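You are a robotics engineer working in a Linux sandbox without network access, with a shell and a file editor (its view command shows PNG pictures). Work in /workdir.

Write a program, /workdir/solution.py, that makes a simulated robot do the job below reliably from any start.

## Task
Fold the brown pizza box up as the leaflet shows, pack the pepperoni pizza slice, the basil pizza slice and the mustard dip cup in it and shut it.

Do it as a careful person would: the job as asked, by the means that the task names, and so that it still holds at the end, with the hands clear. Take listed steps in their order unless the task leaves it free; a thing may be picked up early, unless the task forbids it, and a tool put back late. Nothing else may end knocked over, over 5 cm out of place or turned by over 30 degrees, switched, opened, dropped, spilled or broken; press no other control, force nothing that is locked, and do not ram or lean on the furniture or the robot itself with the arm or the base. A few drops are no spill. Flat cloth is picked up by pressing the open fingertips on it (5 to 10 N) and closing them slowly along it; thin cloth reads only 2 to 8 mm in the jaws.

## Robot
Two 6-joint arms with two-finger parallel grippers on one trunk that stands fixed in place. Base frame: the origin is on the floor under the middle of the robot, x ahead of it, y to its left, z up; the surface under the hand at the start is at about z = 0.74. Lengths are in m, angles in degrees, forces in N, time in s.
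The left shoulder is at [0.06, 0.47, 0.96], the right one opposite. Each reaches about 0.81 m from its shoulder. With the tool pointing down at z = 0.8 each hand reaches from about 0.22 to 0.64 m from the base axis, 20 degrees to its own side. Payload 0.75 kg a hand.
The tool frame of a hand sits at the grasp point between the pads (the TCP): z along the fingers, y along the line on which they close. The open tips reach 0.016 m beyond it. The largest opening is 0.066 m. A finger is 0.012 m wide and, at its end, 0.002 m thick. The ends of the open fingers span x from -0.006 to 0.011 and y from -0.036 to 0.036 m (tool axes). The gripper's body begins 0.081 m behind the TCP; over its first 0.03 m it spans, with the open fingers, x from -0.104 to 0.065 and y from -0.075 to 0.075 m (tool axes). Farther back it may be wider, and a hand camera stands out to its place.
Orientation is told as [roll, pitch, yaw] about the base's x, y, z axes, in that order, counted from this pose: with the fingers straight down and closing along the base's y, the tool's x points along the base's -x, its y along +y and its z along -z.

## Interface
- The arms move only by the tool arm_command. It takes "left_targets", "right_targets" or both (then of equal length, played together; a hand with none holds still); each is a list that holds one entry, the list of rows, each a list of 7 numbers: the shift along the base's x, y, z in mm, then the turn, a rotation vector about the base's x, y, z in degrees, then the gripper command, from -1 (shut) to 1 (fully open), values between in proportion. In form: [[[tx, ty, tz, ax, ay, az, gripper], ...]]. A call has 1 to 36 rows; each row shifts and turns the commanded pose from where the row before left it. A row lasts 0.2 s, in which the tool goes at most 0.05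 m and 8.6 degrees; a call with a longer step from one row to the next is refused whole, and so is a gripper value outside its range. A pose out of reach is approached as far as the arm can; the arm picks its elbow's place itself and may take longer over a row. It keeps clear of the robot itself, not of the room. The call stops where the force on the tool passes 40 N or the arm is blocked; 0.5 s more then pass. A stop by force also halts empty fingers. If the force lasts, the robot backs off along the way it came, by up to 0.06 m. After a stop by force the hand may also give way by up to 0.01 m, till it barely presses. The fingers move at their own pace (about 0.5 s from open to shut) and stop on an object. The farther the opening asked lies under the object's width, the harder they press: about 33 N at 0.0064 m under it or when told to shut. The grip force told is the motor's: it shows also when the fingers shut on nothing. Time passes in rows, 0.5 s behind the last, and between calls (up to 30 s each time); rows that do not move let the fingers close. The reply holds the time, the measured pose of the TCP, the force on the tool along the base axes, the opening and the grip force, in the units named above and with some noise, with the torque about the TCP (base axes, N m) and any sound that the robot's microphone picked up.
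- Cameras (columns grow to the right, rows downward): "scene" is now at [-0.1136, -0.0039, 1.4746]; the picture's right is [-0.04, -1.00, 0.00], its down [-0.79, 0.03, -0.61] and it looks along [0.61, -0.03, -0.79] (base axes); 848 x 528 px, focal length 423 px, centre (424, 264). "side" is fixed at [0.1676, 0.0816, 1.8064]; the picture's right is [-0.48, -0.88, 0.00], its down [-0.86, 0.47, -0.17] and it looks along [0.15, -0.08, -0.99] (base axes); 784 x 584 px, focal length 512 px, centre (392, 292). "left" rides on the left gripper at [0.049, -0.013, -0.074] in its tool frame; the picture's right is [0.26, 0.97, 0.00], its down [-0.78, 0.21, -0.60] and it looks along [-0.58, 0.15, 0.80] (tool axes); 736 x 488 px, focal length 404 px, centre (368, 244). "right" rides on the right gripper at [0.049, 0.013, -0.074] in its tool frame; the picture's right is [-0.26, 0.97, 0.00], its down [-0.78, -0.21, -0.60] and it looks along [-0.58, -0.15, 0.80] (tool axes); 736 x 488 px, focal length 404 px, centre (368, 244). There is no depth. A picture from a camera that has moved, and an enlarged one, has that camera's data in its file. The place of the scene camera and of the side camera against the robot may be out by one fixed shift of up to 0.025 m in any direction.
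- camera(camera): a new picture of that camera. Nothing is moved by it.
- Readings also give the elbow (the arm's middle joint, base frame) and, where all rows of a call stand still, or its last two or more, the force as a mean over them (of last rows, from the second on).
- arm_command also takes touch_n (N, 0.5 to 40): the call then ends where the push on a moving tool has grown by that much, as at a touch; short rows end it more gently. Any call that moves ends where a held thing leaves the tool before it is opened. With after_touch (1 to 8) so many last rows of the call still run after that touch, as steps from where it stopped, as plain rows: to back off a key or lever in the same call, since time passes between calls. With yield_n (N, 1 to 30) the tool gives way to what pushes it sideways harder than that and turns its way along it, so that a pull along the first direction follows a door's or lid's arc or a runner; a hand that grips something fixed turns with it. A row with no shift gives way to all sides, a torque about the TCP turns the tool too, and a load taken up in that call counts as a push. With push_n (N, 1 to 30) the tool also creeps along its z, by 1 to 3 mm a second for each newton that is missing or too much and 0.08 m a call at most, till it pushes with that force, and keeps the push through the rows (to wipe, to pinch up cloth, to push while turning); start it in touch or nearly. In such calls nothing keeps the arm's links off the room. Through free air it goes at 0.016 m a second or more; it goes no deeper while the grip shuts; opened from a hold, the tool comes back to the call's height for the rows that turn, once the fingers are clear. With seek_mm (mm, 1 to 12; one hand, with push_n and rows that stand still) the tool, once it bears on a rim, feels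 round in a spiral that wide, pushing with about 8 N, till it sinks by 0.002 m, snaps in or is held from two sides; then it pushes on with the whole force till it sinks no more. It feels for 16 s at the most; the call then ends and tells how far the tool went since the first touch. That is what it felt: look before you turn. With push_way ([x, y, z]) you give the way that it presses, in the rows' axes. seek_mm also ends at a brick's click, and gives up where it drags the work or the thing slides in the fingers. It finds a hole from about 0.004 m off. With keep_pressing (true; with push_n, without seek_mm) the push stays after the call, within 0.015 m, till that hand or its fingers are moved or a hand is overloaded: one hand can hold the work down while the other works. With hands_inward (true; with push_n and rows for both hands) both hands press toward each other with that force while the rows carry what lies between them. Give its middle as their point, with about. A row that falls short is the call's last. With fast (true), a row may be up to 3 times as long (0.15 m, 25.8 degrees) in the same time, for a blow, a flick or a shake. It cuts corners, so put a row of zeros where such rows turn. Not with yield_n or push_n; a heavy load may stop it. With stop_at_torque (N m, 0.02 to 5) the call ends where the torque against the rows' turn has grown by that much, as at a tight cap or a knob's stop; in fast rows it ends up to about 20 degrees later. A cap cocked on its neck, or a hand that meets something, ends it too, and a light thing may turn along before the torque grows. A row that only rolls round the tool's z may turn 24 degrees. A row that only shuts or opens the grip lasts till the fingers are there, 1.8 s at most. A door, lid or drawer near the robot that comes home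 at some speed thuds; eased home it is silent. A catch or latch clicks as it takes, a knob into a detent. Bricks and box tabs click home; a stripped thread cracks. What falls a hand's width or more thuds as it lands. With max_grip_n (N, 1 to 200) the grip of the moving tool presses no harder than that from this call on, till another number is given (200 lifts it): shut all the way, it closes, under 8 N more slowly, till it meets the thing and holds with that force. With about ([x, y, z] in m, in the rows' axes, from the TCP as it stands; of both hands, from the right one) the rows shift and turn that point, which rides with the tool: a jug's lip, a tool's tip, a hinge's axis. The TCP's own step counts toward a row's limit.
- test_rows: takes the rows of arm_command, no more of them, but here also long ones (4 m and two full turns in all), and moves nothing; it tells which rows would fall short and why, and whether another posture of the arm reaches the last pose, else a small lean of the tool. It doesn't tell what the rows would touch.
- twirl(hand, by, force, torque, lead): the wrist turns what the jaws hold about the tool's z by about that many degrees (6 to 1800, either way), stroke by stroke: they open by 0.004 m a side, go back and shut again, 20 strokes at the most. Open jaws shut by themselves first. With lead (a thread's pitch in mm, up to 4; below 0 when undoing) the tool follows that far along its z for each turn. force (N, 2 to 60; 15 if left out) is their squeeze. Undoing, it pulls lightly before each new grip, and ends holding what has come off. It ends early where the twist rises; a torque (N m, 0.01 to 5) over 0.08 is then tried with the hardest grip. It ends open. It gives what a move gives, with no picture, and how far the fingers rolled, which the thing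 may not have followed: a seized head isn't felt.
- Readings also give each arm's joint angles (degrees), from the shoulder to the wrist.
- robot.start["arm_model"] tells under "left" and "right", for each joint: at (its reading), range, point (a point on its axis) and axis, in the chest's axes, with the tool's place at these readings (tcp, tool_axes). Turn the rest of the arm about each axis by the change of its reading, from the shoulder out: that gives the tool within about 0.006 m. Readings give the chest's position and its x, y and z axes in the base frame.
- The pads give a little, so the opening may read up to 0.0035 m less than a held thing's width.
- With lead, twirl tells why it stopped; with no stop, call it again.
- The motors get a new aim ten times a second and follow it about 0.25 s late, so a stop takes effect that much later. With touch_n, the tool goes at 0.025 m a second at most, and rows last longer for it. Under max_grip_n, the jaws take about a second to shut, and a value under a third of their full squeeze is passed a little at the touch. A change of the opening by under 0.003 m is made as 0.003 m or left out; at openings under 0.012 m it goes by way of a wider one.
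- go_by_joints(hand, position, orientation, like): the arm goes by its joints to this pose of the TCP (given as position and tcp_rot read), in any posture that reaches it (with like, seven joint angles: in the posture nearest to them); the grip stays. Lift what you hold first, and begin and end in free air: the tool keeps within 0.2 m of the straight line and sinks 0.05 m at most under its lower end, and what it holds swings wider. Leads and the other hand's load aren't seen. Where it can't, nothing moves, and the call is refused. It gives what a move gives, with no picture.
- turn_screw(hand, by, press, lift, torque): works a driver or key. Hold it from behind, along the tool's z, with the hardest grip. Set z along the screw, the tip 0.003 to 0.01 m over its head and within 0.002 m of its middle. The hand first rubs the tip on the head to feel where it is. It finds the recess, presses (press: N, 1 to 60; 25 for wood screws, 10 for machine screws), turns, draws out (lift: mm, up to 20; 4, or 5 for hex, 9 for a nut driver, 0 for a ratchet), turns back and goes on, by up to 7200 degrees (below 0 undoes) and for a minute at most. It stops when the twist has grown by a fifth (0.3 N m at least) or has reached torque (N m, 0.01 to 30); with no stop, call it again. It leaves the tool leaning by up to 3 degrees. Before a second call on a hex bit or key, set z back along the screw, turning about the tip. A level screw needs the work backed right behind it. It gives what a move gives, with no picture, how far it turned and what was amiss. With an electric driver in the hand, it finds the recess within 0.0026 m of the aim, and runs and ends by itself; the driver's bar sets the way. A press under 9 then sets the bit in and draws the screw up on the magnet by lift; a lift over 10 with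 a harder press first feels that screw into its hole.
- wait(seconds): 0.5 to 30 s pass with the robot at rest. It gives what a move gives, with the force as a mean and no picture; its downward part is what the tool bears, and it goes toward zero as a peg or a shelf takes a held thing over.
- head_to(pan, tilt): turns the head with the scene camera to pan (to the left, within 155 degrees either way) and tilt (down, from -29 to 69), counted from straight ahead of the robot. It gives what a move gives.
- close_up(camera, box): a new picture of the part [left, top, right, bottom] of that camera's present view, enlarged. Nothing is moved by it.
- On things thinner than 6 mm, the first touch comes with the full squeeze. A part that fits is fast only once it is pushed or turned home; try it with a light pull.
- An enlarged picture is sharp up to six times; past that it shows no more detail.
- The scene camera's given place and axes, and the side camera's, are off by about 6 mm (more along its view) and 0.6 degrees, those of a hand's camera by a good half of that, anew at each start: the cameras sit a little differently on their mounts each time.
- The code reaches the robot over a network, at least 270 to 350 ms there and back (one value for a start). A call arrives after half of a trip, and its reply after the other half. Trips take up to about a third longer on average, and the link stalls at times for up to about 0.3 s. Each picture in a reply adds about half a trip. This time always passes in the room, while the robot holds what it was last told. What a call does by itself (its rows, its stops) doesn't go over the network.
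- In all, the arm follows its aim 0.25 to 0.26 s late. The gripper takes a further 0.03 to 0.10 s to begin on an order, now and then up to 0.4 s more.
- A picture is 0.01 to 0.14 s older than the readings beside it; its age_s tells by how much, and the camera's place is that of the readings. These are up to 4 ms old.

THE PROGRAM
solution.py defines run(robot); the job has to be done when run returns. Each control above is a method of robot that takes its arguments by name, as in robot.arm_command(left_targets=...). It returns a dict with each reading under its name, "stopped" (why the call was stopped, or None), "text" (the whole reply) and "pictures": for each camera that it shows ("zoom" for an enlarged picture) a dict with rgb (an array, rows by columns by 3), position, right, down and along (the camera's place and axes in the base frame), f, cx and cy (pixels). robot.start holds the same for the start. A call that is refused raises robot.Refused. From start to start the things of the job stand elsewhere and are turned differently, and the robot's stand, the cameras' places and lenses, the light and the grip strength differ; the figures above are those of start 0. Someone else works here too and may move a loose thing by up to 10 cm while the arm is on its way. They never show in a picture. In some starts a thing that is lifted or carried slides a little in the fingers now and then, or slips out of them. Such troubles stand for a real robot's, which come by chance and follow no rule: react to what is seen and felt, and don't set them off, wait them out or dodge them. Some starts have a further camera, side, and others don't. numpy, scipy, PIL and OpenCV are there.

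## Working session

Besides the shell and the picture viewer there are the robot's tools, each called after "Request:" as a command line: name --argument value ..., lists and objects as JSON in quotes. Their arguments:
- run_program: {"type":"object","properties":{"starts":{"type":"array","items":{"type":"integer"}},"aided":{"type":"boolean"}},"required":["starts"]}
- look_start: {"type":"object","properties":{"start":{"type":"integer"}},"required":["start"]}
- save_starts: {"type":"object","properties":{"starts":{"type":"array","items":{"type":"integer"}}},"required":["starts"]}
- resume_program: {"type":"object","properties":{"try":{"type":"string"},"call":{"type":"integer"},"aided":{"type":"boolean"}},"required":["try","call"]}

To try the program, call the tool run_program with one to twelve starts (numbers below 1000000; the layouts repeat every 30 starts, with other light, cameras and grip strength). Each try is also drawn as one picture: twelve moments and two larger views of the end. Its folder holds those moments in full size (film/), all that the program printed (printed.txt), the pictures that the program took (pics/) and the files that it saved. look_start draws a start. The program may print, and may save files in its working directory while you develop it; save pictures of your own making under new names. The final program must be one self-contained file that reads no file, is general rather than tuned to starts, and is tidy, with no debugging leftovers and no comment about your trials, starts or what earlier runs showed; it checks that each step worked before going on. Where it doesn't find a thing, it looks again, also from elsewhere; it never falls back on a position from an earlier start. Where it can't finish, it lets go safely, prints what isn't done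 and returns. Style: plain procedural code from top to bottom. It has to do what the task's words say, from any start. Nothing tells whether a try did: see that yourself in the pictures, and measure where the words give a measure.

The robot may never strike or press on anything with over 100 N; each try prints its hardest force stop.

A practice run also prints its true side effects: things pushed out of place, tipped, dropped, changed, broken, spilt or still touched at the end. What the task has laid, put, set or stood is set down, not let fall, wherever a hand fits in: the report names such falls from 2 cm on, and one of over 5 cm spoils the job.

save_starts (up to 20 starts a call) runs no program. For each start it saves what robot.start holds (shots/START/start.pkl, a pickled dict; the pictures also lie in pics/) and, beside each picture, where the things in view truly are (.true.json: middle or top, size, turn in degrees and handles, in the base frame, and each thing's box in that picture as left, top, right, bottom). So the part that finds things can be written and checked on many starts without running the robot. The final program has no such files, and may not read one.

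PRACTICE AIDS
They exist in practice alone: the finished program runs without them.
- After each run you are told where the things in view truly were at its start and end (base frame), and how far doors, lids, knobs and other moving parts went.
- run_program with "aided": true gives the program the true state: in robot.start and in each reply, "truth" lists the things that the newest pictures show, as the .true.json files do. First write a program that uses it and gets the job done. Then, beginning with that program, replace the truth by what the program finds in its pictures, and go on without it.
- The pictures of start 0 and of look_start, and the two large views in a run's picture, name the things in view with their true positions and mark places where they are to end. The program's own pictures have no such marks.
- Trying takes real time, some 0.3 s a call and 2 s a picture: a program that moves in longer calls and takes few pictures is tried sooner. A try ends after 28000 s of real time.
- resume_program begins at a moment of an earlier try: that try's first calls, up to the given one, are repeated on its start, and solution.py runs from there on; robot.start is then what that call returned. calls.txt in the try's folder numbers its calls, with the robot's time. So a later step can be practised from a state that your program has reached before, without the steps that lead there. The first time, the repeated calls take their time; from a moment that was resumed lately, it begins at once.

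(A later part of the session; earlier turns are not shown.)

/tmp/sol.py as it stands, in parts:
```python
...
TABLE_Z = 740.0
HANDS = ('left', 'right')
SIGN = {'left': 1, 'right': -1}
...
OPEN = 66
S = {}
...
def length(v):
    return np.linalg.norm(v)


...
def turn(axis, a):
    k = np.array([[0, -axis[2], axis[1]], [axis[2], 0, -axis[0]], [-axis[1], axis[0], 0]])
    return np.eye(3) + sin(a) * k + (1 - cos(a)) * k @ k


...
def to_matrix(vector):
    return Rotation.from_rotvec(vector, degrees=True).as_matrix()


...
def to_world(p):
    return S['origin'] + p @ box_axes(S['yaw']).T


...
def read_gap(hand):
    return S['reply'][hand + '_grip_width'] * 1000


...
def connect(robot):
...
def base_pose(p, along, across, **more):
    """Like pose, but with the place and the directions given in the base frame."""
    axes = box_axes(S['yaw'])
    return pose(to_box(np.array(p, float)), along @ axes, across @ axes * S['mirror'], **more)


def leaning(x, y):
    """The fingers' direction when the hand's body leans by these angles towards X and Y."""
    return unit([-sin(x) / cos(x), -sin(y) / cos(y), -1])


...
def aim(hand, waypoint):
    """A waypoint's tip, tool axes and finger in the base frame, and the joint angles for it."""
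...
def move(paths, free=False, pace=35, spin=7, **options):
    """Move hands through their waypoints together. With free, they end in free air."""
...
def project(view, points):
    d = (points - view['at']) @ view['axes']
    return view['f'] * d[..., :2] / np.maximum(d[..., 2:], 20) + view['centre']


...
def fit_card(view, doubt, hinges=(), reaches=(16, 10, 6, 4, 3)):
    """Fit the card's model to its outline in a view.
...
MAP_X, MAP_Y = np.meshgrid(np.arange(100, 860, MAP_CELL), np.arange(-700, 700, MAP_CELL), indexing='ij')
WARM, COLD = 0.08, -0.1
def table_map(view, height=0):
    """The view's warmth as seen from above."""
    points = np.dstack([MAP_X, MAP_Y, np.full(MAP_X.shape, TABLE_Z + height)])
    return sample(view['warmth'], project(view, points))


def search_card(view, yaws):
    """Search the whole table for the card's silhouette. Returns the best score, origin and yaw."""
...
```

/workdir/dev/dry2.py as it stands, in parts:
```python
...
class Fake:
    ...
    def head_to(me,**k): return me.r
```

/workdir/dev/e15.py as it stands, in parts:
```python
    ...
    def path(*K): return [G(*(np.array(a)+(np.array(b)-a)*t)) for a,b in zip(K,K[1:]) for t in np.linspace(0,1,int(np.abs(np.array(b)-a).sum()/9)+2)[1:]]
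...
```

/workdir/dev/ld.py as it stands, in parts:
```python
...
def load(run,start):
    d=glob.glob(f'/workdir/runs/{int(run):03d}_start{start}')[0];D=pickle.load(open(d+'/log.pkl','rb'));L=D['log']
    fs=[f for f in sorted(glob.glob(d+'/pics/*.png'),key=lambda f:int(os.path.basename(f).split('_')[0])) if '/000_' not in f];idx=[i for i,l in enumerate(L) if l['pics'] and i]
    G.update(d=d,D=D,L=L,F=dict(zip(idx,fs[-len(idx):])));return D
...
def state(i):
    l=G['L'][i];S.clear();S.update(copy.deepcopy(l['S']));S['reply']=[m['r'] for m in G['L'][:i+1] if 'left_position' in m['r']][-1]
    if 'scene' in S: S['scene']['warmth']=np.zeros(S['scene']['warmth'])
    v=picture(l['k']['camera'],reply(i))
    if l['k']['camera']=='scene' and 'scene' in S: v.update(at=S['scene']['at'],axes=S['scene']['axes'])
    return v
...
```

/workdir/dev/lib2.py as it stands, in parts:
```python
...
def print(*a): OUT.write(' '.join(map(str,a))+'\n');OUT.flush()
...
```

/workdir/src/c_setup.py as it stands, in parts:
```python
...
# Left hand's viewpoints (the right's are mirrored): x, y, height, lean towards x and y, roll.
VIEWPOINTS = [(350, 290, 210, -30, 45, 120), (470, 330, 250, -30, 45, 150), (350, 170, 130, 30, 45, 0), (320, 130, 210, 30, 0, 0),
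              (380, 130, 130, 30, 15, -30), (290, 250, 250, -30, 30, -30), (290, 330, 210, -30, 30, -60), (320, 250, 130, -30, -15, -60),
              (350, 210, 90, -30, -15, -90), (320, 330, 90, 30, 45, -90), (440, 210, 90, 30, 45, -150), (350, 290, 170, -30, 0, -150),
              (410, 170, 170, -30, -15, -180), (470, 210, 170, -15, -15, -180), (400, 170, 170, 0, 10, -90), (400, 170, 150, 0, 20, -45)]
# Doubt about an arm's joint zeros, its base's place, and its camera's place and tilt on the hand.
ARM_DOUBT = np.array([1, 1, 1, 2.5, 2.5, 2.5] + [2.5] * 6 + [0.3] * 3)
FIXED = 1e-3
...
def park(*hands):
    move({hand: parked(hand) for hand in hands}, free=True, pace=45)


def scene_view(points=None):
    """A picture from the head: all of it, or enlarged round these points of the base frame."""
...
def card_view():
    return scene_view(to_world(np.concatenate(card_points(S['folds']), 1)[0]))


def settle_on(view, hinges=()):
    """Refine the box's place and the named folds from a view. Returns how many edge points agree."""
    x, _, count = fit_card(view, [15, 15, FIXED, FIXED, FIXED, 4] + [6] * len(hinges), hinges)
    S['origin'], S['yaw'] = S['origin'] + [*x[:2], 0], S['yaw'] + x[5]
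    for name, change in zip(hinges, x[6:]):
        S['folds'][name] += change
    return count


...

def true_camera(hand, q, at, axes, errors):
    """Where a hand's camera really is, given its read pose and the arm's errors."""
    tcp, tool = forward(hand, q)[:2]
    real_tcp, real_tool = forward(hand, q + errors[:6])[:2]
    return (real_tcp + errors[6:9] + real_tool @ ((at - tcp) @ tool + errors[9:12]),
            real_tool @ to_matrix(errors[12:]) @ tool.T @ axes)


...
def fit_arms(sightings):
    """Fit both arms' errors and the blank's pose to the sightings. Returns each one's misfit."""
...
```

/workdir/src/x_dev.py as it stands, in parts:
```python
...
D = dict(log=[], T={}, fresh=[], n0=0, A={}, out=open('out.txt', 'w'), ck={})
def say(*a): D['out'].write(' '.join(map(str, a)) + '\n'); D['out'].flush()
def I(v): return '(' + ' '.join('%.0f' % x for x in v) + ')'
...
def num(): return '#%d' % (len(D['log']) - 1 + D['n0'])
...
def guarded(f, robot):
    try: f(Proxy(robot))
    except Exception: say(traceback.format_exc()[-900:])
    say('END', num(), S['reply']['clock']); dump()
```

```bash
cd /workdir; python3 - <<'E'
s=open('src/c_setup.py').read()
a=s.index('VIEWPOINTS = ');b=s.index('# Doubt about')
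s=s[:a]+'''VIEWPOINTS = [(350, 290, 210, -30, 45, 120), (350, 170, 130, 30, 45, 0), (380, 130, 130, 30, 15, -30),
              (290, 330, 210, -30, 30, -60), (320, 250, 130, -30, -15, -60), (410, 170, 170, -30, -15, -180),
              (440, 210, 90, 30, 45, -150), (320, 330, 90, 30, 45, -90), (400, 170, 150, 0, 20, -45)]
'''+s[b:]
a=s.index('def settle_on');b=s.index('def true_camera')
s=s[:a]+'''def align_head():
    """Correct the head camera's pose so that the flat blank shows where it is known to lie."""
    view = card_view()
    x, _, count = fit_card(view, [40] * 3 + [1, 1, 3], reaches=(60, 40, 25, 15, 8, 5, 4, 3))
    back = to_matrix(x[3:]).T
    S['scene'].update(at=S['origin'] + back @ (view['at'] - S['origin'] - x[:3]), axes=back @ view['axes'])
    return count > 130


def find_blank():
    """Find the flat blank, and which way round it lies, from the head."""
    for tilt in (55, 50, 62):
        S['reply'] = S['robot'].head_to(pan=0, tilt=tilt)
        S.pop('scene', None)
        S['scene'] = scene_view()
        results = []
        for S['mirror'] in (1, -1):
            results.append((*search_card(S['scene'], range(-60, 61, 2)), S['mirror']))
        _, S['origin'], S['yaw'], S['mirror'] = max(results, key=lambda result: result[0])
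        if align_head():
            S['front hand'], S['lid hand'] = HANDS[::S['mirror']]
            return
    raise LookupError('the flat box was not found')


'''+s[b:]
s+='''def calibrate():
    """Measure the arms' and the cameras' errors, with the flat blank as the target."""
    for _ in range(3):
        park(*HANDS)
        find_blank()
        seen_at = S['origin'], S['yaw']
        dx, dy = np.clip(to_world(-86 * Y)[:2] - [410, 0], [-30, -50], [30, 50])
        sightings = []
        for number, (x, y, height, lean_x, lean_y, roll) in enumerate(VIEWPOINTS):
            move({hand: [base_pose([x + dx, s * y + dy, TABLE_Z + height], leaning(lean_x, s * lean_y),
                                   turn(Z, s * roll) @ Y), dict(rows=2)] for hand, s in SIGN.items()},
                 free=True, pace=45, spin=8.4)
            sightings += [sighting for sighting in map(sight_blank, HANDS) if sighting['count'] > 30]
            if number in (0, 1, 3):
                fit_arms(sightings)
        sound = (fit_arms(sightings) < 6).sum() >= 14
        park(*HANDS)
        measured_at, (S['origin'], S['yaw']) = (S['origin'], S['yaw']), seen_at
        x, _, count = fit_card(card_view(), [15, 15, FIXED, FIXED, FIXED, 4])
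        S['origin'], S['yaw'] = measured_at
        if sound and count > 130 and length(x) < 1.5 and align_head():
            return
        for hand in HANDS:
            S[hand]['errors'] = np.zeros(15)
    raise LookupError('the cameras could not be calibrated on the flat box')


def find_table_edge():
    """The x of the table's near edge, or of the nearest part of it that the head sees."""
    blue = (table_map(scene_view()) < COLD)[:, np.abs(MAP_Y[0]) < 600].mean(1)
    S['table edge'] = MAP_X[np.argmax(blue > 0.4), 0]


'''
open('src/c_setup.py','w').write(s)
E
cat > src/d_items.py <<'E'
# ---------------------------------------------------------------- the slices and the cup

SLICES = ('pepperoni slice', 'basil slice')
CUP = 'dip cup'
ITEMS = (*SLICES, CUP)
FOOD_GRIP = 4


def colour_patches(view, height, test):
    """Rectangles round the patches of a colour at a height: centre, long axis, sides, share of the colour."""
    x, y = np.meshgrid(np.arange(150.0, 850), np.arange(-700.0, 700))
    pixels = project(view, np.dstack([x, y, np.full(x.shape, TABLE_Z + height)])).astype(np.float32)
    mask = test(*cv2.split(cv2.remap(view['rgb'], pixels, None, cv2.INTER_LINEAR))).astype(np.uint8)
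    patches = []
    for contour in cv2.findContours(cv2.dilate(mask, np.ones((3, 3))), cv2.RETR_EXTERNAL, cv2.CHAIN_APPROX_NONE)[0]:
        centre, sides, a = cv2.minAreaRect(contour)
        if min(sides) > 25:
            inside = cv2.fillConvexPoly(np.zeros_like(mask), cv2.convexHull(contour), 1) > 0
            patches.append((np.array([centre[0] + 150, centre[1] - 700, TABLE_Z]), a + 90 * (sides[1] > sides[0]),
                            np.sort(sides), mask[inside].mean()))
    return patches


def spot_items(view):
    """The items in a view, by the red border of a slice's top and the yellow label on the cup."""
    found = {}
    for centre, heading, sides, share in colour_patches(
            view, 20, lambda r, g, b: (r - g > 0.62 * (r - b)) & (r - g > 0.14 * (r + g) + 4)):
        if np.abs(sides - [50, 103]).max() < 7:
            found[SLICES[0] if share > 0.35 else SLICES[1]] = dict(centre=centre, heading=heading)
    for centre, heading, sides, share in colour_patches(
            view, 29, lambda r, g, b: (r - g < 0.4 * (r - b)) & (g - b > 0.36 * (g + b) + 4)):
        if np.abs(sides - 42).max() < 6 and share > 0.55:
            found[CUP] = dict(centre=centre, heading=0.0)
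    return found


def look_round(centre, half):
    return spot_items(scene_view(centre + half * np.array([X + Y, X - Y, Y - X, -X - Y])))


def survey():
    """Look the table over for the items."""
    S['items'] = {}
    for y in (420, -420, 0):
        S['items'].update(look_round(np.array([470, y, TABLE_Z]), 260))


def find_item(name):
    """Look for an item where it was last seen, then all over the table with the arms out of the way."""
    for attempt in range(4):
        if attempt == 2:
            park(*HANDS)
        if attempt > 0 or name not in S['items']:
            survey()
        found = look_round(S['items'][name]['centre'], 130) if name in S['items'] else {}
        S['items'].update(found)
        if name in found:
            return found[name]
    raise LookupError(f'the {name} was not found')


def strain(hand, waypoints):
    """How awkward the worst of these waypoints is for the arm; over 1 is out of its range."""
    worst = 0
    for waypoint in waypoints:
        q, miss = aim(hand, waypoint)[3:]
        worst = max(worst, miss, (80 - q[2]) / 55, abs(q[3]) / 110, (60 - q[4]) / 40, (q[4] - 70) / 50, abs(q[5]) / 165)
    return worst


def grip_pose(name, centre, heading, grip, lift=0, **more):
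    """The waypoint for fingers that hold an item; grip is their pitch, their roll and their way round."""
    pitch, roll, way = grip
    along = turn(Z, heading) @ leaning(pitch, roll)
    held_at, overlap = (26, 15) if name == CUP else (12, 6 - 0.25 * abs(roll))
    return base_pose(centre + (held_at + lift) * Z + overlap * along, along, way * turn(Z, heading) @ Y, **more)


def choose_grip(hand, name, goal, headings, rolls):
    """The easiest way to take an item and lay it at the goal: its heading at both ends and the grip."""
    item, options = S['items'][name], []
    for start in item['heading'] + np.arange(0, 360, 45 if name == CUP else 180):
        for end in [start + (heading - start + 180) % 360 - 180 for heading in headings] or [start]:
            for grip in [(pitch, roll, way) for pitch in (0, 15) for roll in rolls for way in (1, -1)]:
                ends = [grip_pose(name, item['centre'] + t * (goal - item['centre']), start + t * (end - start), grip)
                        for t in (0, 1, 0.33, 0.67)]
                cost = strain(hand, ends[:2])
                if cost < 1:
                    cost = max(cost, strain(hand, ends[2:]))
                options.append((max(cost, 0.7) + (cost >= 1) + abs(grip[1]) / 40 + abs(end - start) / 900,
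                                cost, start, end, grip))
    _, cost, *choice = min(options)
    return choice if cost < 1 else None


def holds_item(hand):
    return 40 < read_gap(hand) < 58


def pick_up(hand, name, goal, headings, rolls):
    """Come over an item, look at it once more and close on it. Returns the chosen headings and grip."""
    for _ in range(5):
        centre, choice = S['items'][name]['centre'], choose_grip(hand, name, goal, headings, rolls)
        if choice is None:
            return None
        start, _, grip = choice
        move({hand: grip_pose(name, centre, start, grip, 75, gap=OPEN)}, free=True)
        item = find_item(name)
        twist = 0 if name == CUP else (item['heading'] - start + 90) % 180 - 90
        if length(item['centre'] - centre) > 6 or abs(twist) > 6:
            continue
        down = [grip_pose(name, item['centre'], start + twist, grip, lift) for lift in (75, 32, 0)]
        move({hand: [down[0], dict(down[1], pace=20)]}, free=True)
        move({hand: [dict(down[1], rows=2), dict(down[2], pace=10)]}, free=True)
        move({hand: [down[2], dict(gap=0), dict(rows=4)]}, max_grip_n=FOOD_GRIP)
        if holds_item(hand):
            return start + twist, choice[1], grip
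        move({hand: [dict(gap=OPEN, rows=3), dict(shift=80 * Z)]}, free=True)
        find_item(name)
    raise LookupError(f'the {name} could not be gripped')


E
cat > dev/x2.py <<'E'
KEY={'pepperoni slice':'pps','basil slice':'bps','dip cup':'mdc'}
def items(tag):
    say(tag,num(),*[f"{n[0]}{I(S['items'][n]['centre'][:2])} err{(S['items'][n]['centre']-np.array(D['T'][KEY[n]]['centre'])*1000)[:2]}"+('' if n==CUP else ' %.0f'%((S['items'][n]['heading']-D['T'][KEY[n]]['yaw']+90)%180-90)) for n in ITEMS if n in S['items']])
def main(robot):
    connect(robot); calibrate(); b=D['T']['box']; say('blank',S['origin'],round(S['yaw'],1),S['mirror'],b['centre'],b['yaw'],S['reply']['clock'])
    find_table_edge();say('edge',S['table edge']);survey();items('survey')
    for rep in range(2):
      for name in ITEMS:
        c=find_item(name)['centre'];hand='left' if c[1]>0 else 'right';others=[S['items'][n]['centre'] for n in ITEMS if n!=name and n in S['items']]
        goal=max([np.array([x,SIGN[hand]*y,740.]) for x in(380,440,500) for y in(400,450,500)],key=lambda g:min(160,*[length(g-o) for o in others])+.1*length(g-c))
        t=time.process_time();ch=pick_up(hand,name,goal,[],(0,8,-8,15,-15))
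        if ch is None: say('NO GRIP',name);continue
        a,b,grip=ch;c=S['items'][name]['centre'];say(name,num(),I(c),round(a),grip,'gap %.1f'%read_gap(hand),S['reply'][hand+'_grip_force'],'cpu %.1f'%(time.process_time()-t));h=(40,150)[rep]
        move({hand:[grip_pose(name,c,a,grip,h,pace=20),grip_pose(name,goal,b,grip,h),grip_pose(name,goal,b,grip,12)]},free=True)
        look_round(goal,130);t=D['T'][KEY[name]];say('   over',(np.array(t['centre'])*1000-goal),t['tilt'],'gap %.1f'%read_gap(hand))
        move({hand:[grip_pose(name,goal,b,grip,-1,pace=6),dict(rows=1),dict(gap=OPEN,rows=3),dict(shift=80*Z)]},free=True)
        S['items'][name]['centre']=goal;say('   laid',find_item(name)['centre']-goal)
    survey();items('end')
def run(robot): guarded(main,robot)
E
cat > /tmp/t.py <<'E'
import sys;sys.path.insert(0,'/workdir/dev')
from ld import *
for n in(0,3):
    load(53,n)
    for i in(5,6,7):
        v=state(i)
        print(n,i,[(p[0][:2],round(p[1]),p[2],round(p[3],2)) for p in colour_patches(v,20,lambda r, g, b: (r - g > 0.62 * (r - b)) & (r - g > 0.14 * (r + g) + 4))+colour_patches(v,29,lambda r, g, b: (r - g < 0.4 * (r - b)) & (g - b > 0.36 * (g + b) + 4))],list(spot_items(v)))
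E
python3 /tmp/t.py; ./mk dev/x2.py
```

```text
0 5 [(array([429., 404.]), 90, array([ 42., 104.]), np.float64(0.15)), (array([342.91, 378.57]), 94, array([ 49.15, 101.53]), np.float64(0.44))] ['pepperoni slice']
0 6 [(array([435.39, 403.94]), 85, array([ 50.  , 101.74]), np.float64(0.16)), (array([354.5, 379. ]), 90, array([ 31., 102.]), np.float64(0.45))] ['basil slice']
0 7 [(array([ 503.5, -403. ]), 180, array([42., 43.]), np.float64(0.85))] ['dip cup']
3 5 [(array([459.54, 335.56]), 147, array([ 51.06, 102.19]), np.float64(0.45))] ['pepperoni slice']
3 6 [(array([669.5, 361.5]), 0, array([ 49., 103.]), np.float64(0.18))] ['basil slice']
3 7 [(array([ 512.5, -423. ]), 90, array([41., 42.]), np.float64(0.87))] ['dip cup']
```

```bash
cd /workdir; sed -i 's/np.abs(sides - \[50, 103\]).max() < 7/np.abs(sides - [50, 102]).max() < 5/; s/np.abs(sides - 42).max() < 6/np.abs(sides - 42).max() < 4/' src/d_items.py; ./mk dev/x2.py
```

```text
(no output)
```

Request:
run_program --starts '[1,5,7,8,10,13]' --aided true

```text
start 1: the program ran to its end; ended at 207 s after 117 calls; force stops 0; side effects: pizza pepperoni was dropped, not set down; pepperoni pizza slice was let fall 12 cm into its place; picture: runs/054_start1/film.png
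truly, at the start (base frame, m): brown pizza box middle [0.459, 0.085, 0.741], turned 166.0 degrees; pepperoni pizza slice middle [0.437, 0.397, 0.75], turned -123.0 degrees; brown pizza box inside top [0.459, 0.083, 0.743], turned 166.0 degrees; basil pizza slice middle [0.594, 0.357, 0.75], turned -77.0 degrees; mustard dip cup middle [0.518, -0.459, 0.754], turned 115.0 degrees; brown pizza box right lid wing middle [0.295, -0.126, 0.741], turned to 0.0 degrees (shut 90.0, open 0.0); brown pizza box lid middle [0.401, -0.149, 0.741], turned to 0.0 degrees (shut 90.0, open 0.0); brown pizza box right back ear middle [0.315, -0.006, 0.741], turned to 0.0 degrees (shut 90.0, open 0.0); brown pizza box back wall middle [0.429, -0.035, 0.741], turned to -0.0 degrees (shut 90.0, open 0.0); brown pizza box right front ear middle [0.375, 0.235, 0.741], turned to -0.0 degrees (shut 90.0, open 0.0); brown pizza box lid flap middle [0.373, -0.259, 0.741], turned to 0.0 degrees (shut 90.0, open 0.0); brown pizza box left lid wing middle [0.505, -0.179, 0.741], turned to 0.0 degrees (shut 90.0, open 0.0); brown pizza box left back ear middle [0.544, -0.063, 0.741], turned to 0.0 degrees (shut 90.0, open 0.0); brown pizza box right side middle [0.345, 0.114, 0.741], turned to 0.0 degrees (shut 90.0, open 0.0); brown pizza box wall top middle [0.496, 0.231, 0.741], turned to -0.0 degrees (shut 90.0, open 0.0); brown pizza box front wall middle [0.489, 0.204, 0.741], turned to -0.0 degrees (shut 90.0, open 0.0)
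truly, at the end (base frame, m): brown pizza box middle [0.459, 0.085, 0.741], turned 166.0 degrees; pepperoni pizza slice middle [0.485, 0.523, 0.749], turned -123.0 degrees; brown pizza box inside top [0.459, 0.083, 0.743], turned 166.0 degrees; basil pizza slice middle [0.386, 0.403, 0.75], turned -76.0 degrees; mustard dip cup middle [0.511, -0.498, 0.754], turned 114.0 degrees; brown pizza box right front ear middle [0.375, 0.235, 0.741], turned to -0.0 degrees (shut 90.0, open 0.0); brown pizza box inner wall middle [0.503, 0.257, 0.741], turned to 0.0 degrees (shut 90.0, open 0.0); brown pizza box wall top middle [0.496, 0.231, 0.741], turned to -0.0 degrees (shut 90.0, open 0.0); brown pizza box front wall middle [0.489, 0.204, 0.741], turned to -0.0 degrees (shut 90.0, open 0.0); brown pizza box lid flap middle [0.373, -0.259, 0.741], turned to 0.0 degrees (shut 90.0, open 0.0); brown pizza box right side middle [0.345, 0.114, 0.741], turned to 0.0 degrees (shut 90.0, open 0.0); brown pizza box left front ear middle [0.604, 0.177, 0.741], turned to -0.0 degrees (shut 90.0, open 0.0); brown pizza box left lid wing middle [0.505, -0.179, 0.741], turned to 0.0 degrees (shut 90.0, open 0.0); brown pizza box lid middle [0.401, -0.149, 0.741], turned to 0.0 degrees (shut 90.0, open 0.0); brown pizza box left side middle [0.574, 0.056, 0.741], turned to 0.0 degrees (shut 90.0, open 0.0); brown pizza box right back ear middle [0.315, -0.006, 0.741], turned to 0.0 degrees (shut 90.0, open 0.0)
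truly, parts that move: brown pizza box right lid wing turns from 90 (shut) to 0 (open) degrees: 0 at the start, 0 to 0 on the way, 0 at the end; brown pizza box lid turns from 90 (shut) to 0 (open) degrees: 0 at the start, 0 to 0 on the way, 0 at the end; brown pizza box right back ear turns from 90 (shut) to 0 (open) degrees: 0 at the start, 0 to 0 on the way, 0 at the end; brown pizza box back wall turns from 90 (shut) to 0 (open) degrees: -0 at the start, -0 to -0 on the way, -0 at the end; brown pizza box right front ear turns from 90 (shut) to 0 (open) degrees: -0 at the start, -0 to -0 on the way, -0 at the end; brown pizza box lid flap turns from 90 (shut) to 0 (open) degrees: 0 at the start, 0 to 0 on the way, 0 at the end; brown pizza box left lid wing turns from 90 (shut) to 0 (open) degrees: 0 at the start, 0 to 0 on the way, 0 at the end; brown pizza box left back ear turns from 90 (shut) to 0 (open) degrees: 0 at the start, 0 to 0 on the way, 0 at the end

start 5: the program ran to its end; ended at 185 s after 109 calls; force stops 0; side effects: none; picture: runs/054_start5/film.png
truly, at the start (base frame, m): brown pizza box middle [0.443, 0.088, 0.741], turned -174.0 degrees; pepperoni pizza slice middle [0.387, 0.403, 0.75], turned 167.0 degrees; brown pizza box inside top [0.444, 0.087, 0.743], turned -174.0 degrees; basil pizza slice middle [0.606, 0.325, 0.75], turned -5.0 degrees; mustard dip cup middle [0.544, -0.426, 0.754], turned -41.0 degrees; brown pizza box right lid wing middle [0.362, -0.166, 0.741], turned to 0.0 degrees (shut 90.0, open 0.0); brown pizza box lid middle [0.469, -0.151, 0.741], turned to 0.0 degrees (shut 90.0, open 0.0); brown pizza box right back ear middle [0.339, -0.046, 0.741], turned to 0.0 degrees (shut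 90.0, open 0.0); brown pizza box back wall middle [0.457, -0.034, 0.741], turned to -0.0 degrees (shut 90.0, open 0.0); brown pizza box right front ear middle [0.313, 0.2, 0.741], turned to -0.0 degrees (shut 90.0, open 0.0); brown pizza box inner wall middle [0.424, 0.265, 0.741], turned to 0.0 degrees (shut 90.0, open 0.0); brown pizza box wall top middle [0.427, 0.238, 0.741], turned to -0.0 degrees (shut 90.0, open 0.0); brown pizza box front wall middle [0.43, 0.211, 0.741], turned to -0.0 degrees (shut 90.0, open 0.0); brown pizza box lid flap middle [0.481, -0.264, 0.741], turned to 0.0 degrees (shut 90.0, open 0.0); brown pizza box left lid wing middle [0.577, -0.143, 0.741], turned to 0.0 degrees (shut 90.0, open 0.0); brown pizza box right side middle [0.326, 0.076, 0.741], turned to 0.0 degrees (shut 90.0, open 0.0)
truly, at the end (base frame, m): brown pizza box middle [0.443, 0.088, 0.741], turned -174.0 degrees; pepperoni pizza slice middle [0.504, 0.506, 0.75], turned 165.0 degrees; brown pizza box inside top [0.444, 0.087, 0.743], turned -174.0 degrees; basil pizza slice middle [0.388, 0.404, 0.75], turned -5.0 degrees; mustard dip cup middle [0.512, -0.395, 0.754], turned -42.0 degrees; brown pizza box lid flap middle [0.481, -0.264, 0.741], turned to 0.0 degrees (shut 90.0, open 0.0); brown pizza box inner wall middle [0.424, 0.265, 0.741], turned to 0.0 degrees (shut 90.0, open 0.0); brown pizza box wall top middle [0.427, 0.238, 0.741], turned to -0.0 degrees (shut 90.0, open 0.0); brown pizza box front wall middle [0.43, 0.211, 0.741], turned to -0.0 degrees (shut 90.0, open 0.0); brown pizza box right front ear middle [0.313, 0.2, 0.741], turned to -0.0 degrees (shut 90.0, open 0.0); brown pizza box left front ear middle [0.547, 0.225, 0.741], turned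 to -0.0 degrees (shut 90.0, open 0.0); brown pizza box lid middle [0.469, -0.151, 0.741], turned to 0.0 degrees (shut 90.0, open 0.0); brown pizza box left lid wing middle [0.577, -0.143, 0.741], turned to 0.0 degrees (shut 90.0, open 0.0); brown pizza box right lid wing middle [0.362, -0.166, 0.741], turned to 0.0 degrees (shut 90.0, open 0.0); brown pizza box right side middle [0.326, 0.076, 0.741], turned to 0.0 degrees (shut 90.0, open 0.0); brown pizza box left side middle [0.561, 0.101, 0.741], turned to 0.0 degrees (shut 90.0, open 0.0)
truly, parts that move: brown pizza box right lid wing turns from 90 (shut) to 0 (open) degrees: 0 at the start, 0 to 0 on the way, 0 at the end; brown pizza box lid turns from 90 (shut) to 0 (open) degrees: 0 at the start, 0 to 0 on the way, 0 at the end; brown pizza box right back ear turns from 90 (shut) to 0 (open) degrees: 0 at the start, 0 to 0 on the way, 0 at the end; brown pizza box back wall turns from 90 (shut) to 0 (open) degrees: -0 at the start, -0 to -0 on the way, -0 at the end; brown pizza box right front ear turns from 90 (shut) to 0 (open) degrees: -0 at the start, -0 to -0 on the way, -0 at the end; brown pizza box inner wall turns from 90 (shut) to 0 (open) degrees: 0 at the start, 0 to 0 on the way, 0 at the end; brown pizza box wall top turns from 90 (shut) to 0 (open) degrees: -0 at the start, -0 to -0 on the way, -0 at the end; brown pizza box front wall turns from 90 (shut) to 0 (open) degrees: -0 at the start, -0 to -0 on the way, -0 at the end

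start 7: the program ran to its end; ended at 125 s after 76 calls; force stops 0; side effects: none; picture: runs/054_start7/film.png
truly, at the start (base frame, m): brown pizza box middle [0.465, 0.116, 0.741], turned 167.0 degrees; pepperoni pizza slice middle [0.421, 0.442, 0.75], turned -107.0 degrees; brown pizza box inside top [0.464, 0.114, 0.743], turned 167.0 degrees; basil pizza slice middle [0.681, 0.48, 0.75], turned -128.0 degrees; mustard dip cup middle [0.501, -0.364, 0.754], turned 20.0 degrees; brown pizza box right front ear middle [0.378, 0.264, 0.741], turned to -0.0 degrees (shut 90.0, open 0.0); brown pizza box inner wall middle [0.505, 0.289, 0.741], turned to 0.0 degrees (shut 90.0, open 0.0); brown pizza box wall top middle [0.499, 0.262, 0.741], turned to -0.0 degrees (shut 90.0, open 0.0); brown pizza box front wall middle [0.492, 0.236, 0.741], turned to -0.0 degrees (shut 90.0, open 0.0); brown pizza box right side middle [0.35, 0.142, 0.741], turned to 0.0 degrees (shut 90.0, open 0.0); brown pizza box left front ear middle [0.608, 0.211, 0.741], turned to -0.0 degrees (shut 90.0, open 0.0); brown pizza box left side middle [0.58, 0.089, 0.741], turned to 0.0 degrees (shut 90.0, open 0.0); brown pizza box lid flap middle [0.385, -0.23, 0.741], turned to 0.0 degrees (shut 90.0, open 0.0); brown pizza box right back ear middle [0.322, 0.022, 0.741], turned to 0.0 degrees (shut 90.0, open 0.0)
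truly, at the end (base frame, m): brown pizza box middle [0.465, 0.116, 0.741], turned 167.0 degrees; pepperoni pizza slice middle [0.508, 0.5, 0.75], turned -107.0 degrees; brown pizza box inside top [0.464, 0.114, 0.743], turned 167.0 degrees; basil pizza slice middle [0.743, 0.409, 0.75], turned -125.0 degrees; mustard dip cup middle [0.377, -0.501, 0.754], turned 19.0 degrees; brown pizza box right front ear middle [0.378, 0.264, 0.741], turned to -0.0 degrees (shut 90.0, open 0.0); brown pizza box inner wall middle [0.505, 0.289, 0.741], turned to 0.0 degrees (shut 90.0, open 0.0); brown pizza box lid flap middle [0.385, -0.23, 0.741], turned to 0.0 degrees (shut 90.0, open 0.0); brown pizza box wall top middle [0.499, 0.262, 0.741], turned to -0.0 degrees (shut 90.0, open 0.0); brown pizza box front wall middle [0.492, 0.236, 0.741], turned to -0.0 degrees (shut 90.0, open 0.0); brown pizza box right side middle [0.35, 0.142, 0.741], turned to 0.0 degrees (shut 90.0, open 0.0)
truly, parts that move: brown pizza box right front ear turns from 90 (shut) to 0 (open) degrees: -0 at the start, -0 to -0 on the way, -0 at the end; brown pizza box inner wall turns from 90 (shut) to 0 (open) degrees: 0 at the start, 0 to 0 on the way, 0 at the end; brown pizza box wall top turns from 90 (shut) to 0 (open) degrees: -0 at the start, -0 to -0 on the way, -0 at the end; brown pizza box front wall turns from 90 (shut) to 0 (open) degrees: -0 at the start, -0 to -0 on the way, -0 at the end; brown pizza box right side turns from 90 (shut) to 0 (open) degrees: 0 at the start, 0 to 0 on the way, 0 at the end; brown pizza box left front ear turns from 90 (shut) to 0 (open) degrees: -0 at the start, -0 to -0 on the way, -0 at the end; brown pizza box left side turns from 90 (shut)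 to 0 (open) degrees: 0 at the start, 0 to 0 on the way, 0 at the end; brown pizza box lid flap turns from 90 (shut) to 0 (open) degrees: 0 at the start, 0 to 0 on the way, 0 at the end

start 8: the program ran to its end; ended at 198 s after 129 calls; force stops 0; side effects: none; picture: runs/054_start8/film.png
truly, at the start (base frame, m): brown pizza box middle [0.383, 0.021, 0.741], turned 171.0 degrees; pepperoni pizza slice middle [0.36, 0.416, 0.75], turned 42.0 degrees; brown pizza box inside top [0.382, 0.019, 0.743], turned 171.0 degrees; basil pizza slice middle [0.578, 0.314, 0.75], turned 153.0 degrees; mustard dip cup middle [0.405, -0.421, 0.754], turned 79.0 degrees; brown pizza box back wall middle [0.363, -0.101, 0.741], turned to -0.0 degrees (shut 90.0, open 0.0); brown pizza box left back ear middle [0.48, -0.119, 0.741], turned to 0.0 degrees (shut 90.0, open 0.0); brown pizza box lid middle [0.345, -0.218, 0.741], turned to 0.0 degrees (shut 90.0, open 0.0); brown pizza box left lid wing middle [0.452, -0.238, 0.741], turned to 0.0 degrees (shut 90.0, open 0.0); brown pizza box right back ear middle [0.247, -0.082, 0.741], turned to 0.0 degrees (shut 90.0, open 0.0); brown pizza box right lid wing middle [0.238, -0.204, 0.741], turned to 0.0 degrees (shut 90.0, open 0.0); brown pizza box left side middle [0.499, 0.002, 0.741], turned to 0.0 degrees (shut 90.0, open 0.0); brown pizza box inner wall middle [0.41, 0.196, 0.741], turned to 0.0 degrees (shut 90.0, open 0.0); brown pizza box wall top middle [0.406, 0.169, 0.741], turned to -0.0 degrees (shut 90.0, open 0.0); brown pizza box lid flap middle [0.328, -0.33, 0.741], turned to 0.0 degrees (shut 90.0, open 0.0); brown pizza box front wall middle [0.402, 0.142, 0.741], turned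 to -0.0 degrees (shut 90.0, open 0.0)
truly, at the end (base frame, m): brown pizza box middle [0.383, 0.021, 0.741], turned 171.0 degrees; pepperoni pizza slice middle [0.505, 0.503, 0.75], turned 41.0 degrees; brown pizza box inside top [0.382, 0.019, 0.743], turned 171.0 degrees; basil pizza slice middle [0.378, 0.403, 0.75], turned 153.0 degrees; mustard dip cup middle [0.378, -0.398, 0.754], turned 80.0 degrees; brown pizza box lid flap middle [0.328, -0.33, 0.741], turned to 0.0 degrees (shut 90.0, open 0.0); brown pizza box left lid wing middle [0.452, -0.238, 0.741], turned to 0.0 degrees (shut 90.0, open 0.0); brown pizza box lid middle [0.345, -0.218, 0.741], turned to 0.0 degrees (shut 90.0, open 0.0); brown pizza box inner wall middle [0.41, 0.196, 0.741], turned to 0.0 degrees (shut 90.0, open 0.0); brown pizza box wall top middle [0.406, 0.169, 0.741], turned to -0.0 degrees (shut 90.0, open 0.0); brown pizza box right lid wing middle [0.238, -0.204, 0.741], turned to 0.0 degrees (shut 90.0, open 0.0); brown pizza box front wall middle [0.402, 0.142, 0.741], turned to -0.0 degrees (shut 90.0, open 0.0); brown pizza box right front ear middle [0.285, 0.162, 0.741], turned to -0.0 degrees (shut 90.0, open 0.0); brown pizza box left back ear middle [0.48, -0.119, 0.741], turned to 0.0 degrees (shut 90.0, open 0.0); brown pizza box back wall middle [0.363, -0.101, 0.741], turned to -0.0 degrees (shut 90.0, open 0.0); brown pizza box left front ear middle [0.519, 0.126, 0.741], turned to -0.0 degrees (shut 90.0, open 0.0)
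truly, parts that move: brown pizza box back wall turns from 90 (shut) to 0 (open) degrees: -0 at the start, -0 to -0 on the way, -0 at the end; brown pizza box left back ear turns from 90 (shut) to 0 (open) degrees: 0 at the start, 0 to 0 on the way, 0 at the end; brown pizza box lid turns from 90 (shut) to 0 (open) degrees: 0 at the start, 0 to 0 on the way, 0 at the end; brown pizza box left lid wing turns from 90 (shut) to 0 (open) degrees: 0 at the start, 0 to 0 on the way, 0 at the end; brown pizza box right back ear turns from 90 (shut) to 0 (open) degrees: 0 at the start, 0 to 0 on the way, 0 at the end; brown pizza box right lid wing turns from 90 (shut) to 0 (open) degrees: 0 at the start, 0 to 0 on the way, 0 at the end; brown pizza box left side turns from 90 (shut) to 0 (open) degrees: 0 at the start, 0 to 0 on the way, 0 at the end; brown pizza box inner wall turns from 90 (shut) to 0 (open) degrees: 0 at the start, 0 to 0 on the way, 0 at the end

start 10: the program ran to its end; ended at 88 s after 61 calls; force stops 0; side effects: none; picture: runs/054_start10/film.png
truly, at the start (base frame, m): brown pizza box middle [0.399, 0.018, 0.741], turned 165.0 degrees; pepperoni pizza slice middle [0.467, 0.389, 0.75], turned -121.0 degrees; brown pizza box inside top [0.399, 0.016, 0.743], turned 165.0 degrees; basil pizza slice middle [0.63, 0.337, 0.75], turned -136.0 degrees; mustard dip cup middle [0.509, -0.44, 0.754], turned 101.0 degrees; brown pizza box right front ear middle [0.319, 0.17, 0.741], turned to -0.0 degrees (shut 90.0, open 0.0); brown pizza box wall top middle [0.439, 0.163, 0.741], turned to -0.0 degrees (shut 90.0, open 0.0); brown pizza box front wall middle [0.432, 0.137, 0.741], turned to -0.0 degrees (shut 90.0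, open 0.0); brown pizza box inner wall middle [0.447, 0.189, 0.741], turned to 0.0 degrees (shut 90.0, open 0.0); brown pizza box right side middle [0.285, 0.049, 0.741], turned to 0.0 degrees (shut 90.0, open 0.0); brown pizza box left front ear middle [0.546, 0.107, 0.741], turned to -0.0 degrees (shut 90.0, open 0.0); brown pizza box right back ear middle [0.253, -0.069, 0.741], turned to 0.0 degrees (shut 90.0, open 0.0); brown pizza box right lid wing middle [0.23, -0.189, 0.741], turned to 0.0 degrees (shut 90.0, open 0.0); brown pizza box back wall middle [0.366, -0.101, 0.741], turned to -0.0 degrees (shut 90.0, open 0.0); brown pizza box left side middle [0.513, -0.014, 0.741], turned to 0.0 degrees (shut 90.0, open 0.0); brown pizza box lid middle [0.335, -0.215, 0.741], turned to 0.0 degrees (shut 90.0, open 0.0)
truly, at the end (base frame, m): brown pizza box middle [0.399, 0.018, 0.741], turned 165.0 degrees; pepperoni pizza slice middle [0.38, 0.501, 0.75], turned -121.0 degrees; brown pizza box inside top [0.399, 0.016, 0.743], turned 165.0 degrees; basil pizza slice middle [0.63, 0.337, 0.75], turned -136.0 degrees; mustard dip cup middle [0.509, -0.44, 0.754], turned 101.0 degrees; brown pizza box lid flap middle [0.305, -0.324, 0.741], turned to 0.0 degrees (shut 90.0, open 0.0); brown pizza box left lid wing middle [0.439, -0.247, 0.741], turned to 0.0 degrees (shut 90.0, open 0.0); brown pizza box lid middle [0.335, -0.215, 0.741], turned to 0.0 degrees (shut 90.0, open 0.0); brown pizza box inner wall middle [0.447, 0.189, 0.741], turned to 0.0 degrees (shut 90.0, open 0.0); brown pizza box right front ear middle [0.319, 0.17, 0.741], turned to -0.0 degrees (shut 90.0, open 0.0); brown pizza box right lid wing middle [0.23, -0.189, 0.741], turned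 to 0.0 degrees (shut 90.0, open 0.0); brown pizza box wall top middle [0.439, 0.163, 0.741], turned to -0.0 degrees (shut 90.0, open 0.0)
truly, parts that move: brown pizza box right front ear turns from 90 (shut) to 0 (open) degrees: -0 at the start, -0 to -0 on the way, -0 at the end; brown pizza box wall top turns from 90 (shut) to 0 (open) degrees: -0 at the start, -0 to -0 on the way, -0 at the end; brown pizza box front wall turns from 90 (shut) to 0 (open) degrees: -0 at the start, -0 to -0 on the way, -0 at the end; brown pizza box inner wall turns from 90 (shut) to 0 (open) degrees: 0 at the start, 0 to 0 on the way, 0 at the end; brown pizza box right side turns from 90 (shut) to 0 (open) degrees: 0 at the start, 0 to 0 on the way, 0 at the end; brown pizza box left front ear turns from 90 (shut) to 0 (open) degrees: -0 at the start, -0 to -0 on the way, -0 at the end; brown pizza box right back ear turns from 90 (shut) to 0 (open) degrees: 0 at the start, 0 to 0 on the way, 0 at the end; brown pizza box right lid wing turns from 90 (shut) to 0 (open) degrees: 0 at the start, 0 to 0 on the way, 0 at the end

start 13: the program ran to its end; ended at 169 s after 116 calls; force stops 0; side effects: none; picture: runs/054_start13/film.png
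truly, at the start (base frame, m): brown pizza box middle [0.481, -0.008, 0.741], turned -167.0 degrees; pepperoni pizza slice middle [0.355, 0.39, 0.75], turned 34.0 degrees; brown pizza box inside top [0.482, -0.01, 0.743], turned -167.0 degrees; basil pizza slice middle [0.66, 0.299, 0.75], turned 169.0 degrees; mustard dip cup middle [0.438, -0.439, 0.754], turned -78.0 degrees; brown pizza box inner wall middle [0.441, 0.165, 0.741], turned to 0.0 degrees (shut 90.0, open 0.0); brown pizza box wall top middle [0.447, 0.139, 0.741], turned to -0.0 degrees (shut 90.0, open 0.0); brown pizza box right front ear middle [0.338, 0.087, 0.741], turned to -0.0 degrees (shut 90.0, open 0.0); brown pizza box front wall middle [0.453, 0.112, 0.741], turned to -0.0 degrees (shut 90.0, open 0.0); brown pizza box left front ear middle [0.568, 0.141, 0.741], turned to -0.0 degrees (shut 90.0, open 0.0); brown pizza box right side middle [0.366, -0.035, 0.741], turned to 0.0 degrees (shut 90.0, open 0.0); brown pizza box right back ear middle [0.394, -0.154, 0.741], turned to 0.0 degrees (shut 90.0, open 0.0); brown pizza box left side middle [0.596, 0.019, 0.741], turned to 0.0 degrees (shut 90.0, open 0.0); brown pizza box right lid wing middle [0.432, -0.271, 0.741], turned to 0.0 degrees (shut 90.0, open 0.0); brown pizza box back wall middle [0.509, -0.128, 0.741], turned to -0.0 degrees (shut 90.0, open 0.0); brown pizza box lid middle [0.536, -0.243, 0.741], turned to 0.0 degrees (shut 90.0, open 0.0)
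truly, at the end (base frame, m): brown pizza box middle [0.481, -0.008, 0.741], turned -167.0 degrees; pepperoni pizza slice middle [0.389, 0.406, 0.75], turned 35.0 degrees; brown pizza box inside top [0.482, -0.01, 0.743], turned -167.0 degrees; basil pizza slice middle [0.503, 0.501, 0.75], turned 174.0 degrees; mustard dip cup middle [0.503, -0.499, 0.754], turned -78.0 degrees; brown pizza box right lid wing middle [0.432, -0.271, 0.741], turned to 0.0 degrees (shut 90.0, open 0.0); brown pizza box lid flap middle [0.562, -0.353, 0.741], turned to 0.0 degrees (shut 90.0, open 0.0); brown pizza box lid middle [0.536, -0.243, 0.741], turned to 0.0 degrees (shut 90.0, open 0.0); brown pizza box inner wall middle [0.441, 0.165, 0.741], turned to 0.0 degrees (shut 90.0, open 0.0); brown pizza box right back ear middle [0.394, -0.154, 0.741], turned to 0.0 degrees (shut 90.0, open 0.0)
truly, parts that move: brown pizza box inner wall turns from 90 (shut) to 0 (open) degrees: 0 at the start, 0 to 0 on the way, 0 at the end; brown pizza box wall top turns from 90 (shut) to 0 (open) degrees: -0 at the start, -0 to -0 on the way, -0 at the end; brown pizza box right front ear turns from 90 (shut) to 0 (open) degrees: -0 at the start, -0 to -0 on the way, -0 at the end; brown pizza box front wall turns from 90 (shut) to 0 (open) degrees: -0 at the start, -0 to -0 on the way, -0 at the end; brown pizza box left front ear turns from 90 (shut) to 0 (open) degrees: -0 at the start, -0 to -0 on the way, -0 at the end; brown pizza box right side turns from 90 (shut) to 0 (open) degrees: 0 at the start, 0 to 0 on the way, 0 at the end; brown pizza box right back ear turns from 90 (shut) to 0 (open) degrees: 0 at the start, 0 to 0 on the way, 0 at the end; brown pizza box left side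 turns from 90 (shut) to 0 (open) degrees: 0 at the start, 0 to 0 on the way, 0 at the end
```

```bash
cd /workdir; ./o | cut -c1-170
```

```text
== 054_start1
blank [452.7  84.4 740. ] -14.1 1 [0.459, 0.085, 0.741] 166.0 56.5
edge 216
survey #38 p(429 395) err[-8.2 -1.7] 0 d(511 -458) err[-7.  1.]
pepperoni slice #44 (429 395 740) 57 (15, 0, 1) gap 44.4 4.3 cpu 0.4
   over [ 5.  4. 20.] 1 gap 44.7
   laid [ 5.8 -0.8  0. ]
basil slice #54 (584 355 740) 283 (15, 0, 1) gap 45.5 3.4 cpu 0.4
   over [ 5.  2. 19.] 0 gap 45.5
   laid [-2.3 -0.4  0. ]
dip cup #71 (456 -522 740) 0 (15, 0, 1) gap 50.2 5.0 cpu 2.2
   over [ 3.  0. 23.] 0 gap 50.2
   laid [3.5 1.5 0. ]
pepperoni slice #89 (506 499 740) 57 (15, 0, 1) gap 44.4 4.2 cpu 0.4
   TXT #90 stopped in row 10 (left hand): the held thing left the tool; the commanded pose is now the measured one
   over [10.  8. 10.] 0 gap 9.7
   laid [-25.5  18.5   0. ]
basil slice #100 (378 400 740) 283 (15, 0, 1) gap 44.4 3.7 cpu 0.5
   over [ 7.  3. 19.] 1 gap 44.9
   laid [-1.8  0.7  0. ]
dip cup #110 (384 -398 740) 0 (15, 0, 1) gap 48.0 5.5 cpu 1.0
   over [ 8.  0. 29.] 0 gap 48.0
   laid [3.5 3.5 0. ]
end #117 b(378 400) err[-8.1 -2.6] -0 d(504 -496) err[-7.5  1.5]
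END #117 204.5
== 054_start10
blank [400.5  16.9 740. ] -15.8 1 [0.399, 0.018, 0.741] 165.0 57.1
edge 224
survey #38 p(468 386) err[ 1.2 -2.6] 0 d(507 -440) err[-2.  0.]
pepperoni slice #44 (468 386 740) 59 (15, 0, 1) gap 46.4 2.6 cpu 0.4
   over [-2.  0. 19.] 0 gap 46.4
   laid [ 3.5 -1.9  0. ]
Traceback (most recent call last):
  File "solution.py", line 760, in guarded
    try: f(Proxy(robot))
         ~^^^^^^^^^^^^^^
  File "solution.py", line 771, in main
    c=find_item(name)['centre'];hand='left' if c[1]>0 else 'right';others=[S['items'][n]['centre'] for n in ITEMS if n!=name and n in S['items']]
      ~~~~~~~~~^^^^^^
  File "solution.py", line 671, in find_item
    raise LookupError(f'the {name} was not found')
LookupError: the basil slice was not found

END #61 84.8
== 054_start13
blank [478.2  -9.9 740. ] 13.0 1 [0.481, -0.008, 0.741] -167.0 54.7
edge 264
survey #38 p(351 387) err[-4.  -3.2] -0 b(655 294) err[-5.4 -4.7] -0 d(434 -440) err[-4.5 -0.5]
pepperoni slice #44 (351 387 740) 34 (15, 0, 1) gap 45.2 2.4 cpu 0.4
   over [-1.  3. 18.] 1 gap 45.2
   laid [4.6 0.6 0. ]
basil slice #54 (655 295 740) 169 (15, 15, -1) gap 47.6 3.9 cpu 0.4
   TXT #55 stopped in row 5 (left hand): the held thing left the tool; the commanded pose is now the measured one
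   over [273. -97.  10.] 0 gap 0.0
   laid [ 268.8 -100.9    0. ]
dip cup #69 (434 -440 740) 0 (15, 0, 1) gap 48.1 4.1 cpu 1.1
   over [ 1. -1. 23.] 0 gap 48.1
   laid [-2.  0.  0.]
pepperoni slice #89 (505 501 740) 34 (15, 0, 1) gap 46.5 2.2 cpu 0.4
   over [ 3.  5. 24.] 1 gap 44.7
   laid [5.2 1.9 0. ]
basil slice #99 (649 299 740) 174 (15, 0, -1) gap 45.2 2.2 cpu 0.4
   over [ 0.  3. 18.] 0 gap 45.2
   laid [-0.3 -3.9  0. ]
Traceback (most recent call last):
  File "solution.py", line 760, in guarded
    try: f(Proxy(robot))
         ~^^^^^^^^^^^^^^
  File "solution.py", line 771, in main
    c=find_item(name)['centre'];hand='left' if c[1]>0 else 'right';others=[S['items'][n]['centre'] for n in ITEMS if n!=name and n in S['items']]
      ~~~~~~~~~^^^^^^
  File "solution.py", line 671, in find_item
    raise LookupError(f'the {name} was not found')
LookupError: the dip cup was not found

END #116 166.0
== 054_start5
blank [435.4  83.1 740. ] 5.6 1 [0.443, 0.088, 0.741] -174.0 59.4
edge 256
survey #38 p(379 396) err[-8.  -7.2] -3 b(597 316) err[-8.9 -9.2] -1 d(530 -431) err[-14.5  -5. ]
pepperoni slice #44 (379 397 740) 346 (15, 0, 1) gap 46.1 2.9 cpu 0.4
   over [ 2.  6. 17.] 1 gap 45.8
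   laid [ 4.2 -4.6  0. ]
basil slice #54 (597 316 740) 354 (0, 0, 1) gap 45.4 2.4 cpu 0.5
   over [ 8.  3. 12.] 3 gap 45.8
   laid [ 1.8 -3.6  0. ]
dip cup #64 (530 -430 740) 0 (15, 0, 1) gap 48.3 4.3 cpu 1.0
   over [13.  5. 24.] 0 gap 48.3
   laid [-0.5  1.5  0. ]
pepperoni slice #82 (504 496 740) 344 (15, 0, 1) gap 45.8 3.0 cpu 0.4
   over [ 4.  5. 21.] 0 gap 45.8
   laid [-3.1 -3.8  0. ]
basil slice #92 (382 396 740) 355 (15, 0, 1) gap 46.1 3.2 cpu 0.4
   over [ 6.  5. 21.] 0 gap 46.1
   laid [ 1.5 -2.5  0. ]
dip cup #102 (380 -498 740) 0 (15, 0, 1) gap 49.0 5.8 cpu 1.0
   over [12.  4. 27.] 1 gap 49.0
   laid [-1.5  0.5  0. ]
end #109 b(381 397) err[-6.9 -7.2] -1 d(498 -400) err[-13.5  -4.5]
END #109 181.9
== 054_start7
blank [466.5 117.  740. ] -12.6 1 [0.465, 0.116, 0.741] 167.0 57.0
edge 228
survey #38 p(418 441) err[-3.1 -1.1] 1 b(678 481) err[-3.2  0.6] 1 d(506 -362) err[4.5 2.5]
pepperoni slice #44 (419 441 740) 73 (15, 0, 1) gap 42.8 5.1 cpu 0.4
   over [-3. -2. 17.] 1 gap 42.8
   laid [5.3 0.3 0. ]
NO GRIP basil slice
dip cup #62 (505 -362 740) 0 (15, 0, 1) gap 49.2 4.8 cpu 1.0
   over [-8. -2. 24.] 2 gap 49.0
Traceback (most recent call last):
  File "solution.py", line 760, in guarded
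    try: f(Proxy(robot))
         ~^^^^^^^^^^^^^^
  File "solution.py", line 779, in main
    S['items'][name]['centre']=goal;say('   laid',find_item(name)['centre']-goal)
                                                  ~~~~~~~~~^^^^^^
  File "solution.py", line 671, in find_item
    raise LookupError(f'the {name} was not found')
LookupError: the dip cup was not found

END #76 120.8
== 054_start8
blank [382.3  18.4 740. ] -8.8 1 [0.383, 0.021, 0.741] 171.0 57.2
edge 220
survey #38 p(356 411) err[-3.7 -5. ] -0 b(573 310) err[-4.5 -4. ] -0 d(406 -422) err[ 0.5 -0.5]
pepperoni slice #44 (357 411 740) 42 (15, 0, 1) gap 46.6 2.7 cpu 0.5
   over [-1.  0. 17.] 1 gap 46.6
   laid [ 3.9 -3.3  0. ]
basil slice #54 (574 310 740) 152 (0, 0, -1) gap 46.1 3.0 cpu 0.4
   over [-2.  1. 19.] 0 gap 46.0
   laid [ 0.3 -4.4  0. ]
dip cup #64 (406 -422 740) 0 (15, 0, 1) gap 47.8 4.6 cpu 1.1
   over [-5. -1. 24.] 1 gap 47.8
   laid [6.5 0.5 0. ]
pepperoni slice #102 (575 522 740) 221 (0, 0, -1) gap 46.4 2.8 cpu 3.1
   over [ 4.  3. 20.] 0 gap 46.4
   laid [ 0.8 -1.3  0. ]
basil slice #112 (380 396 740) 333 (15, 0, 1) gap 46.3 2.6 cpu 0.4
   over [ 0.  2. 23.] 1 gap 46.2
   laid [-5.3 -1.4  0. ]
dip cup #122 (506 -500 740) 0 (15, 0, 1) gap 47.4 3.9 cpu 1.1
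   over [-1.  1. 27.] 0 gap 47.4
   laid [-1.5  0.5  0. ]
end #129 b(374 398) err[-4.  -4.7] 1 d(378 -400) err[ 0.5 -1.5]
END #129 195.2
```

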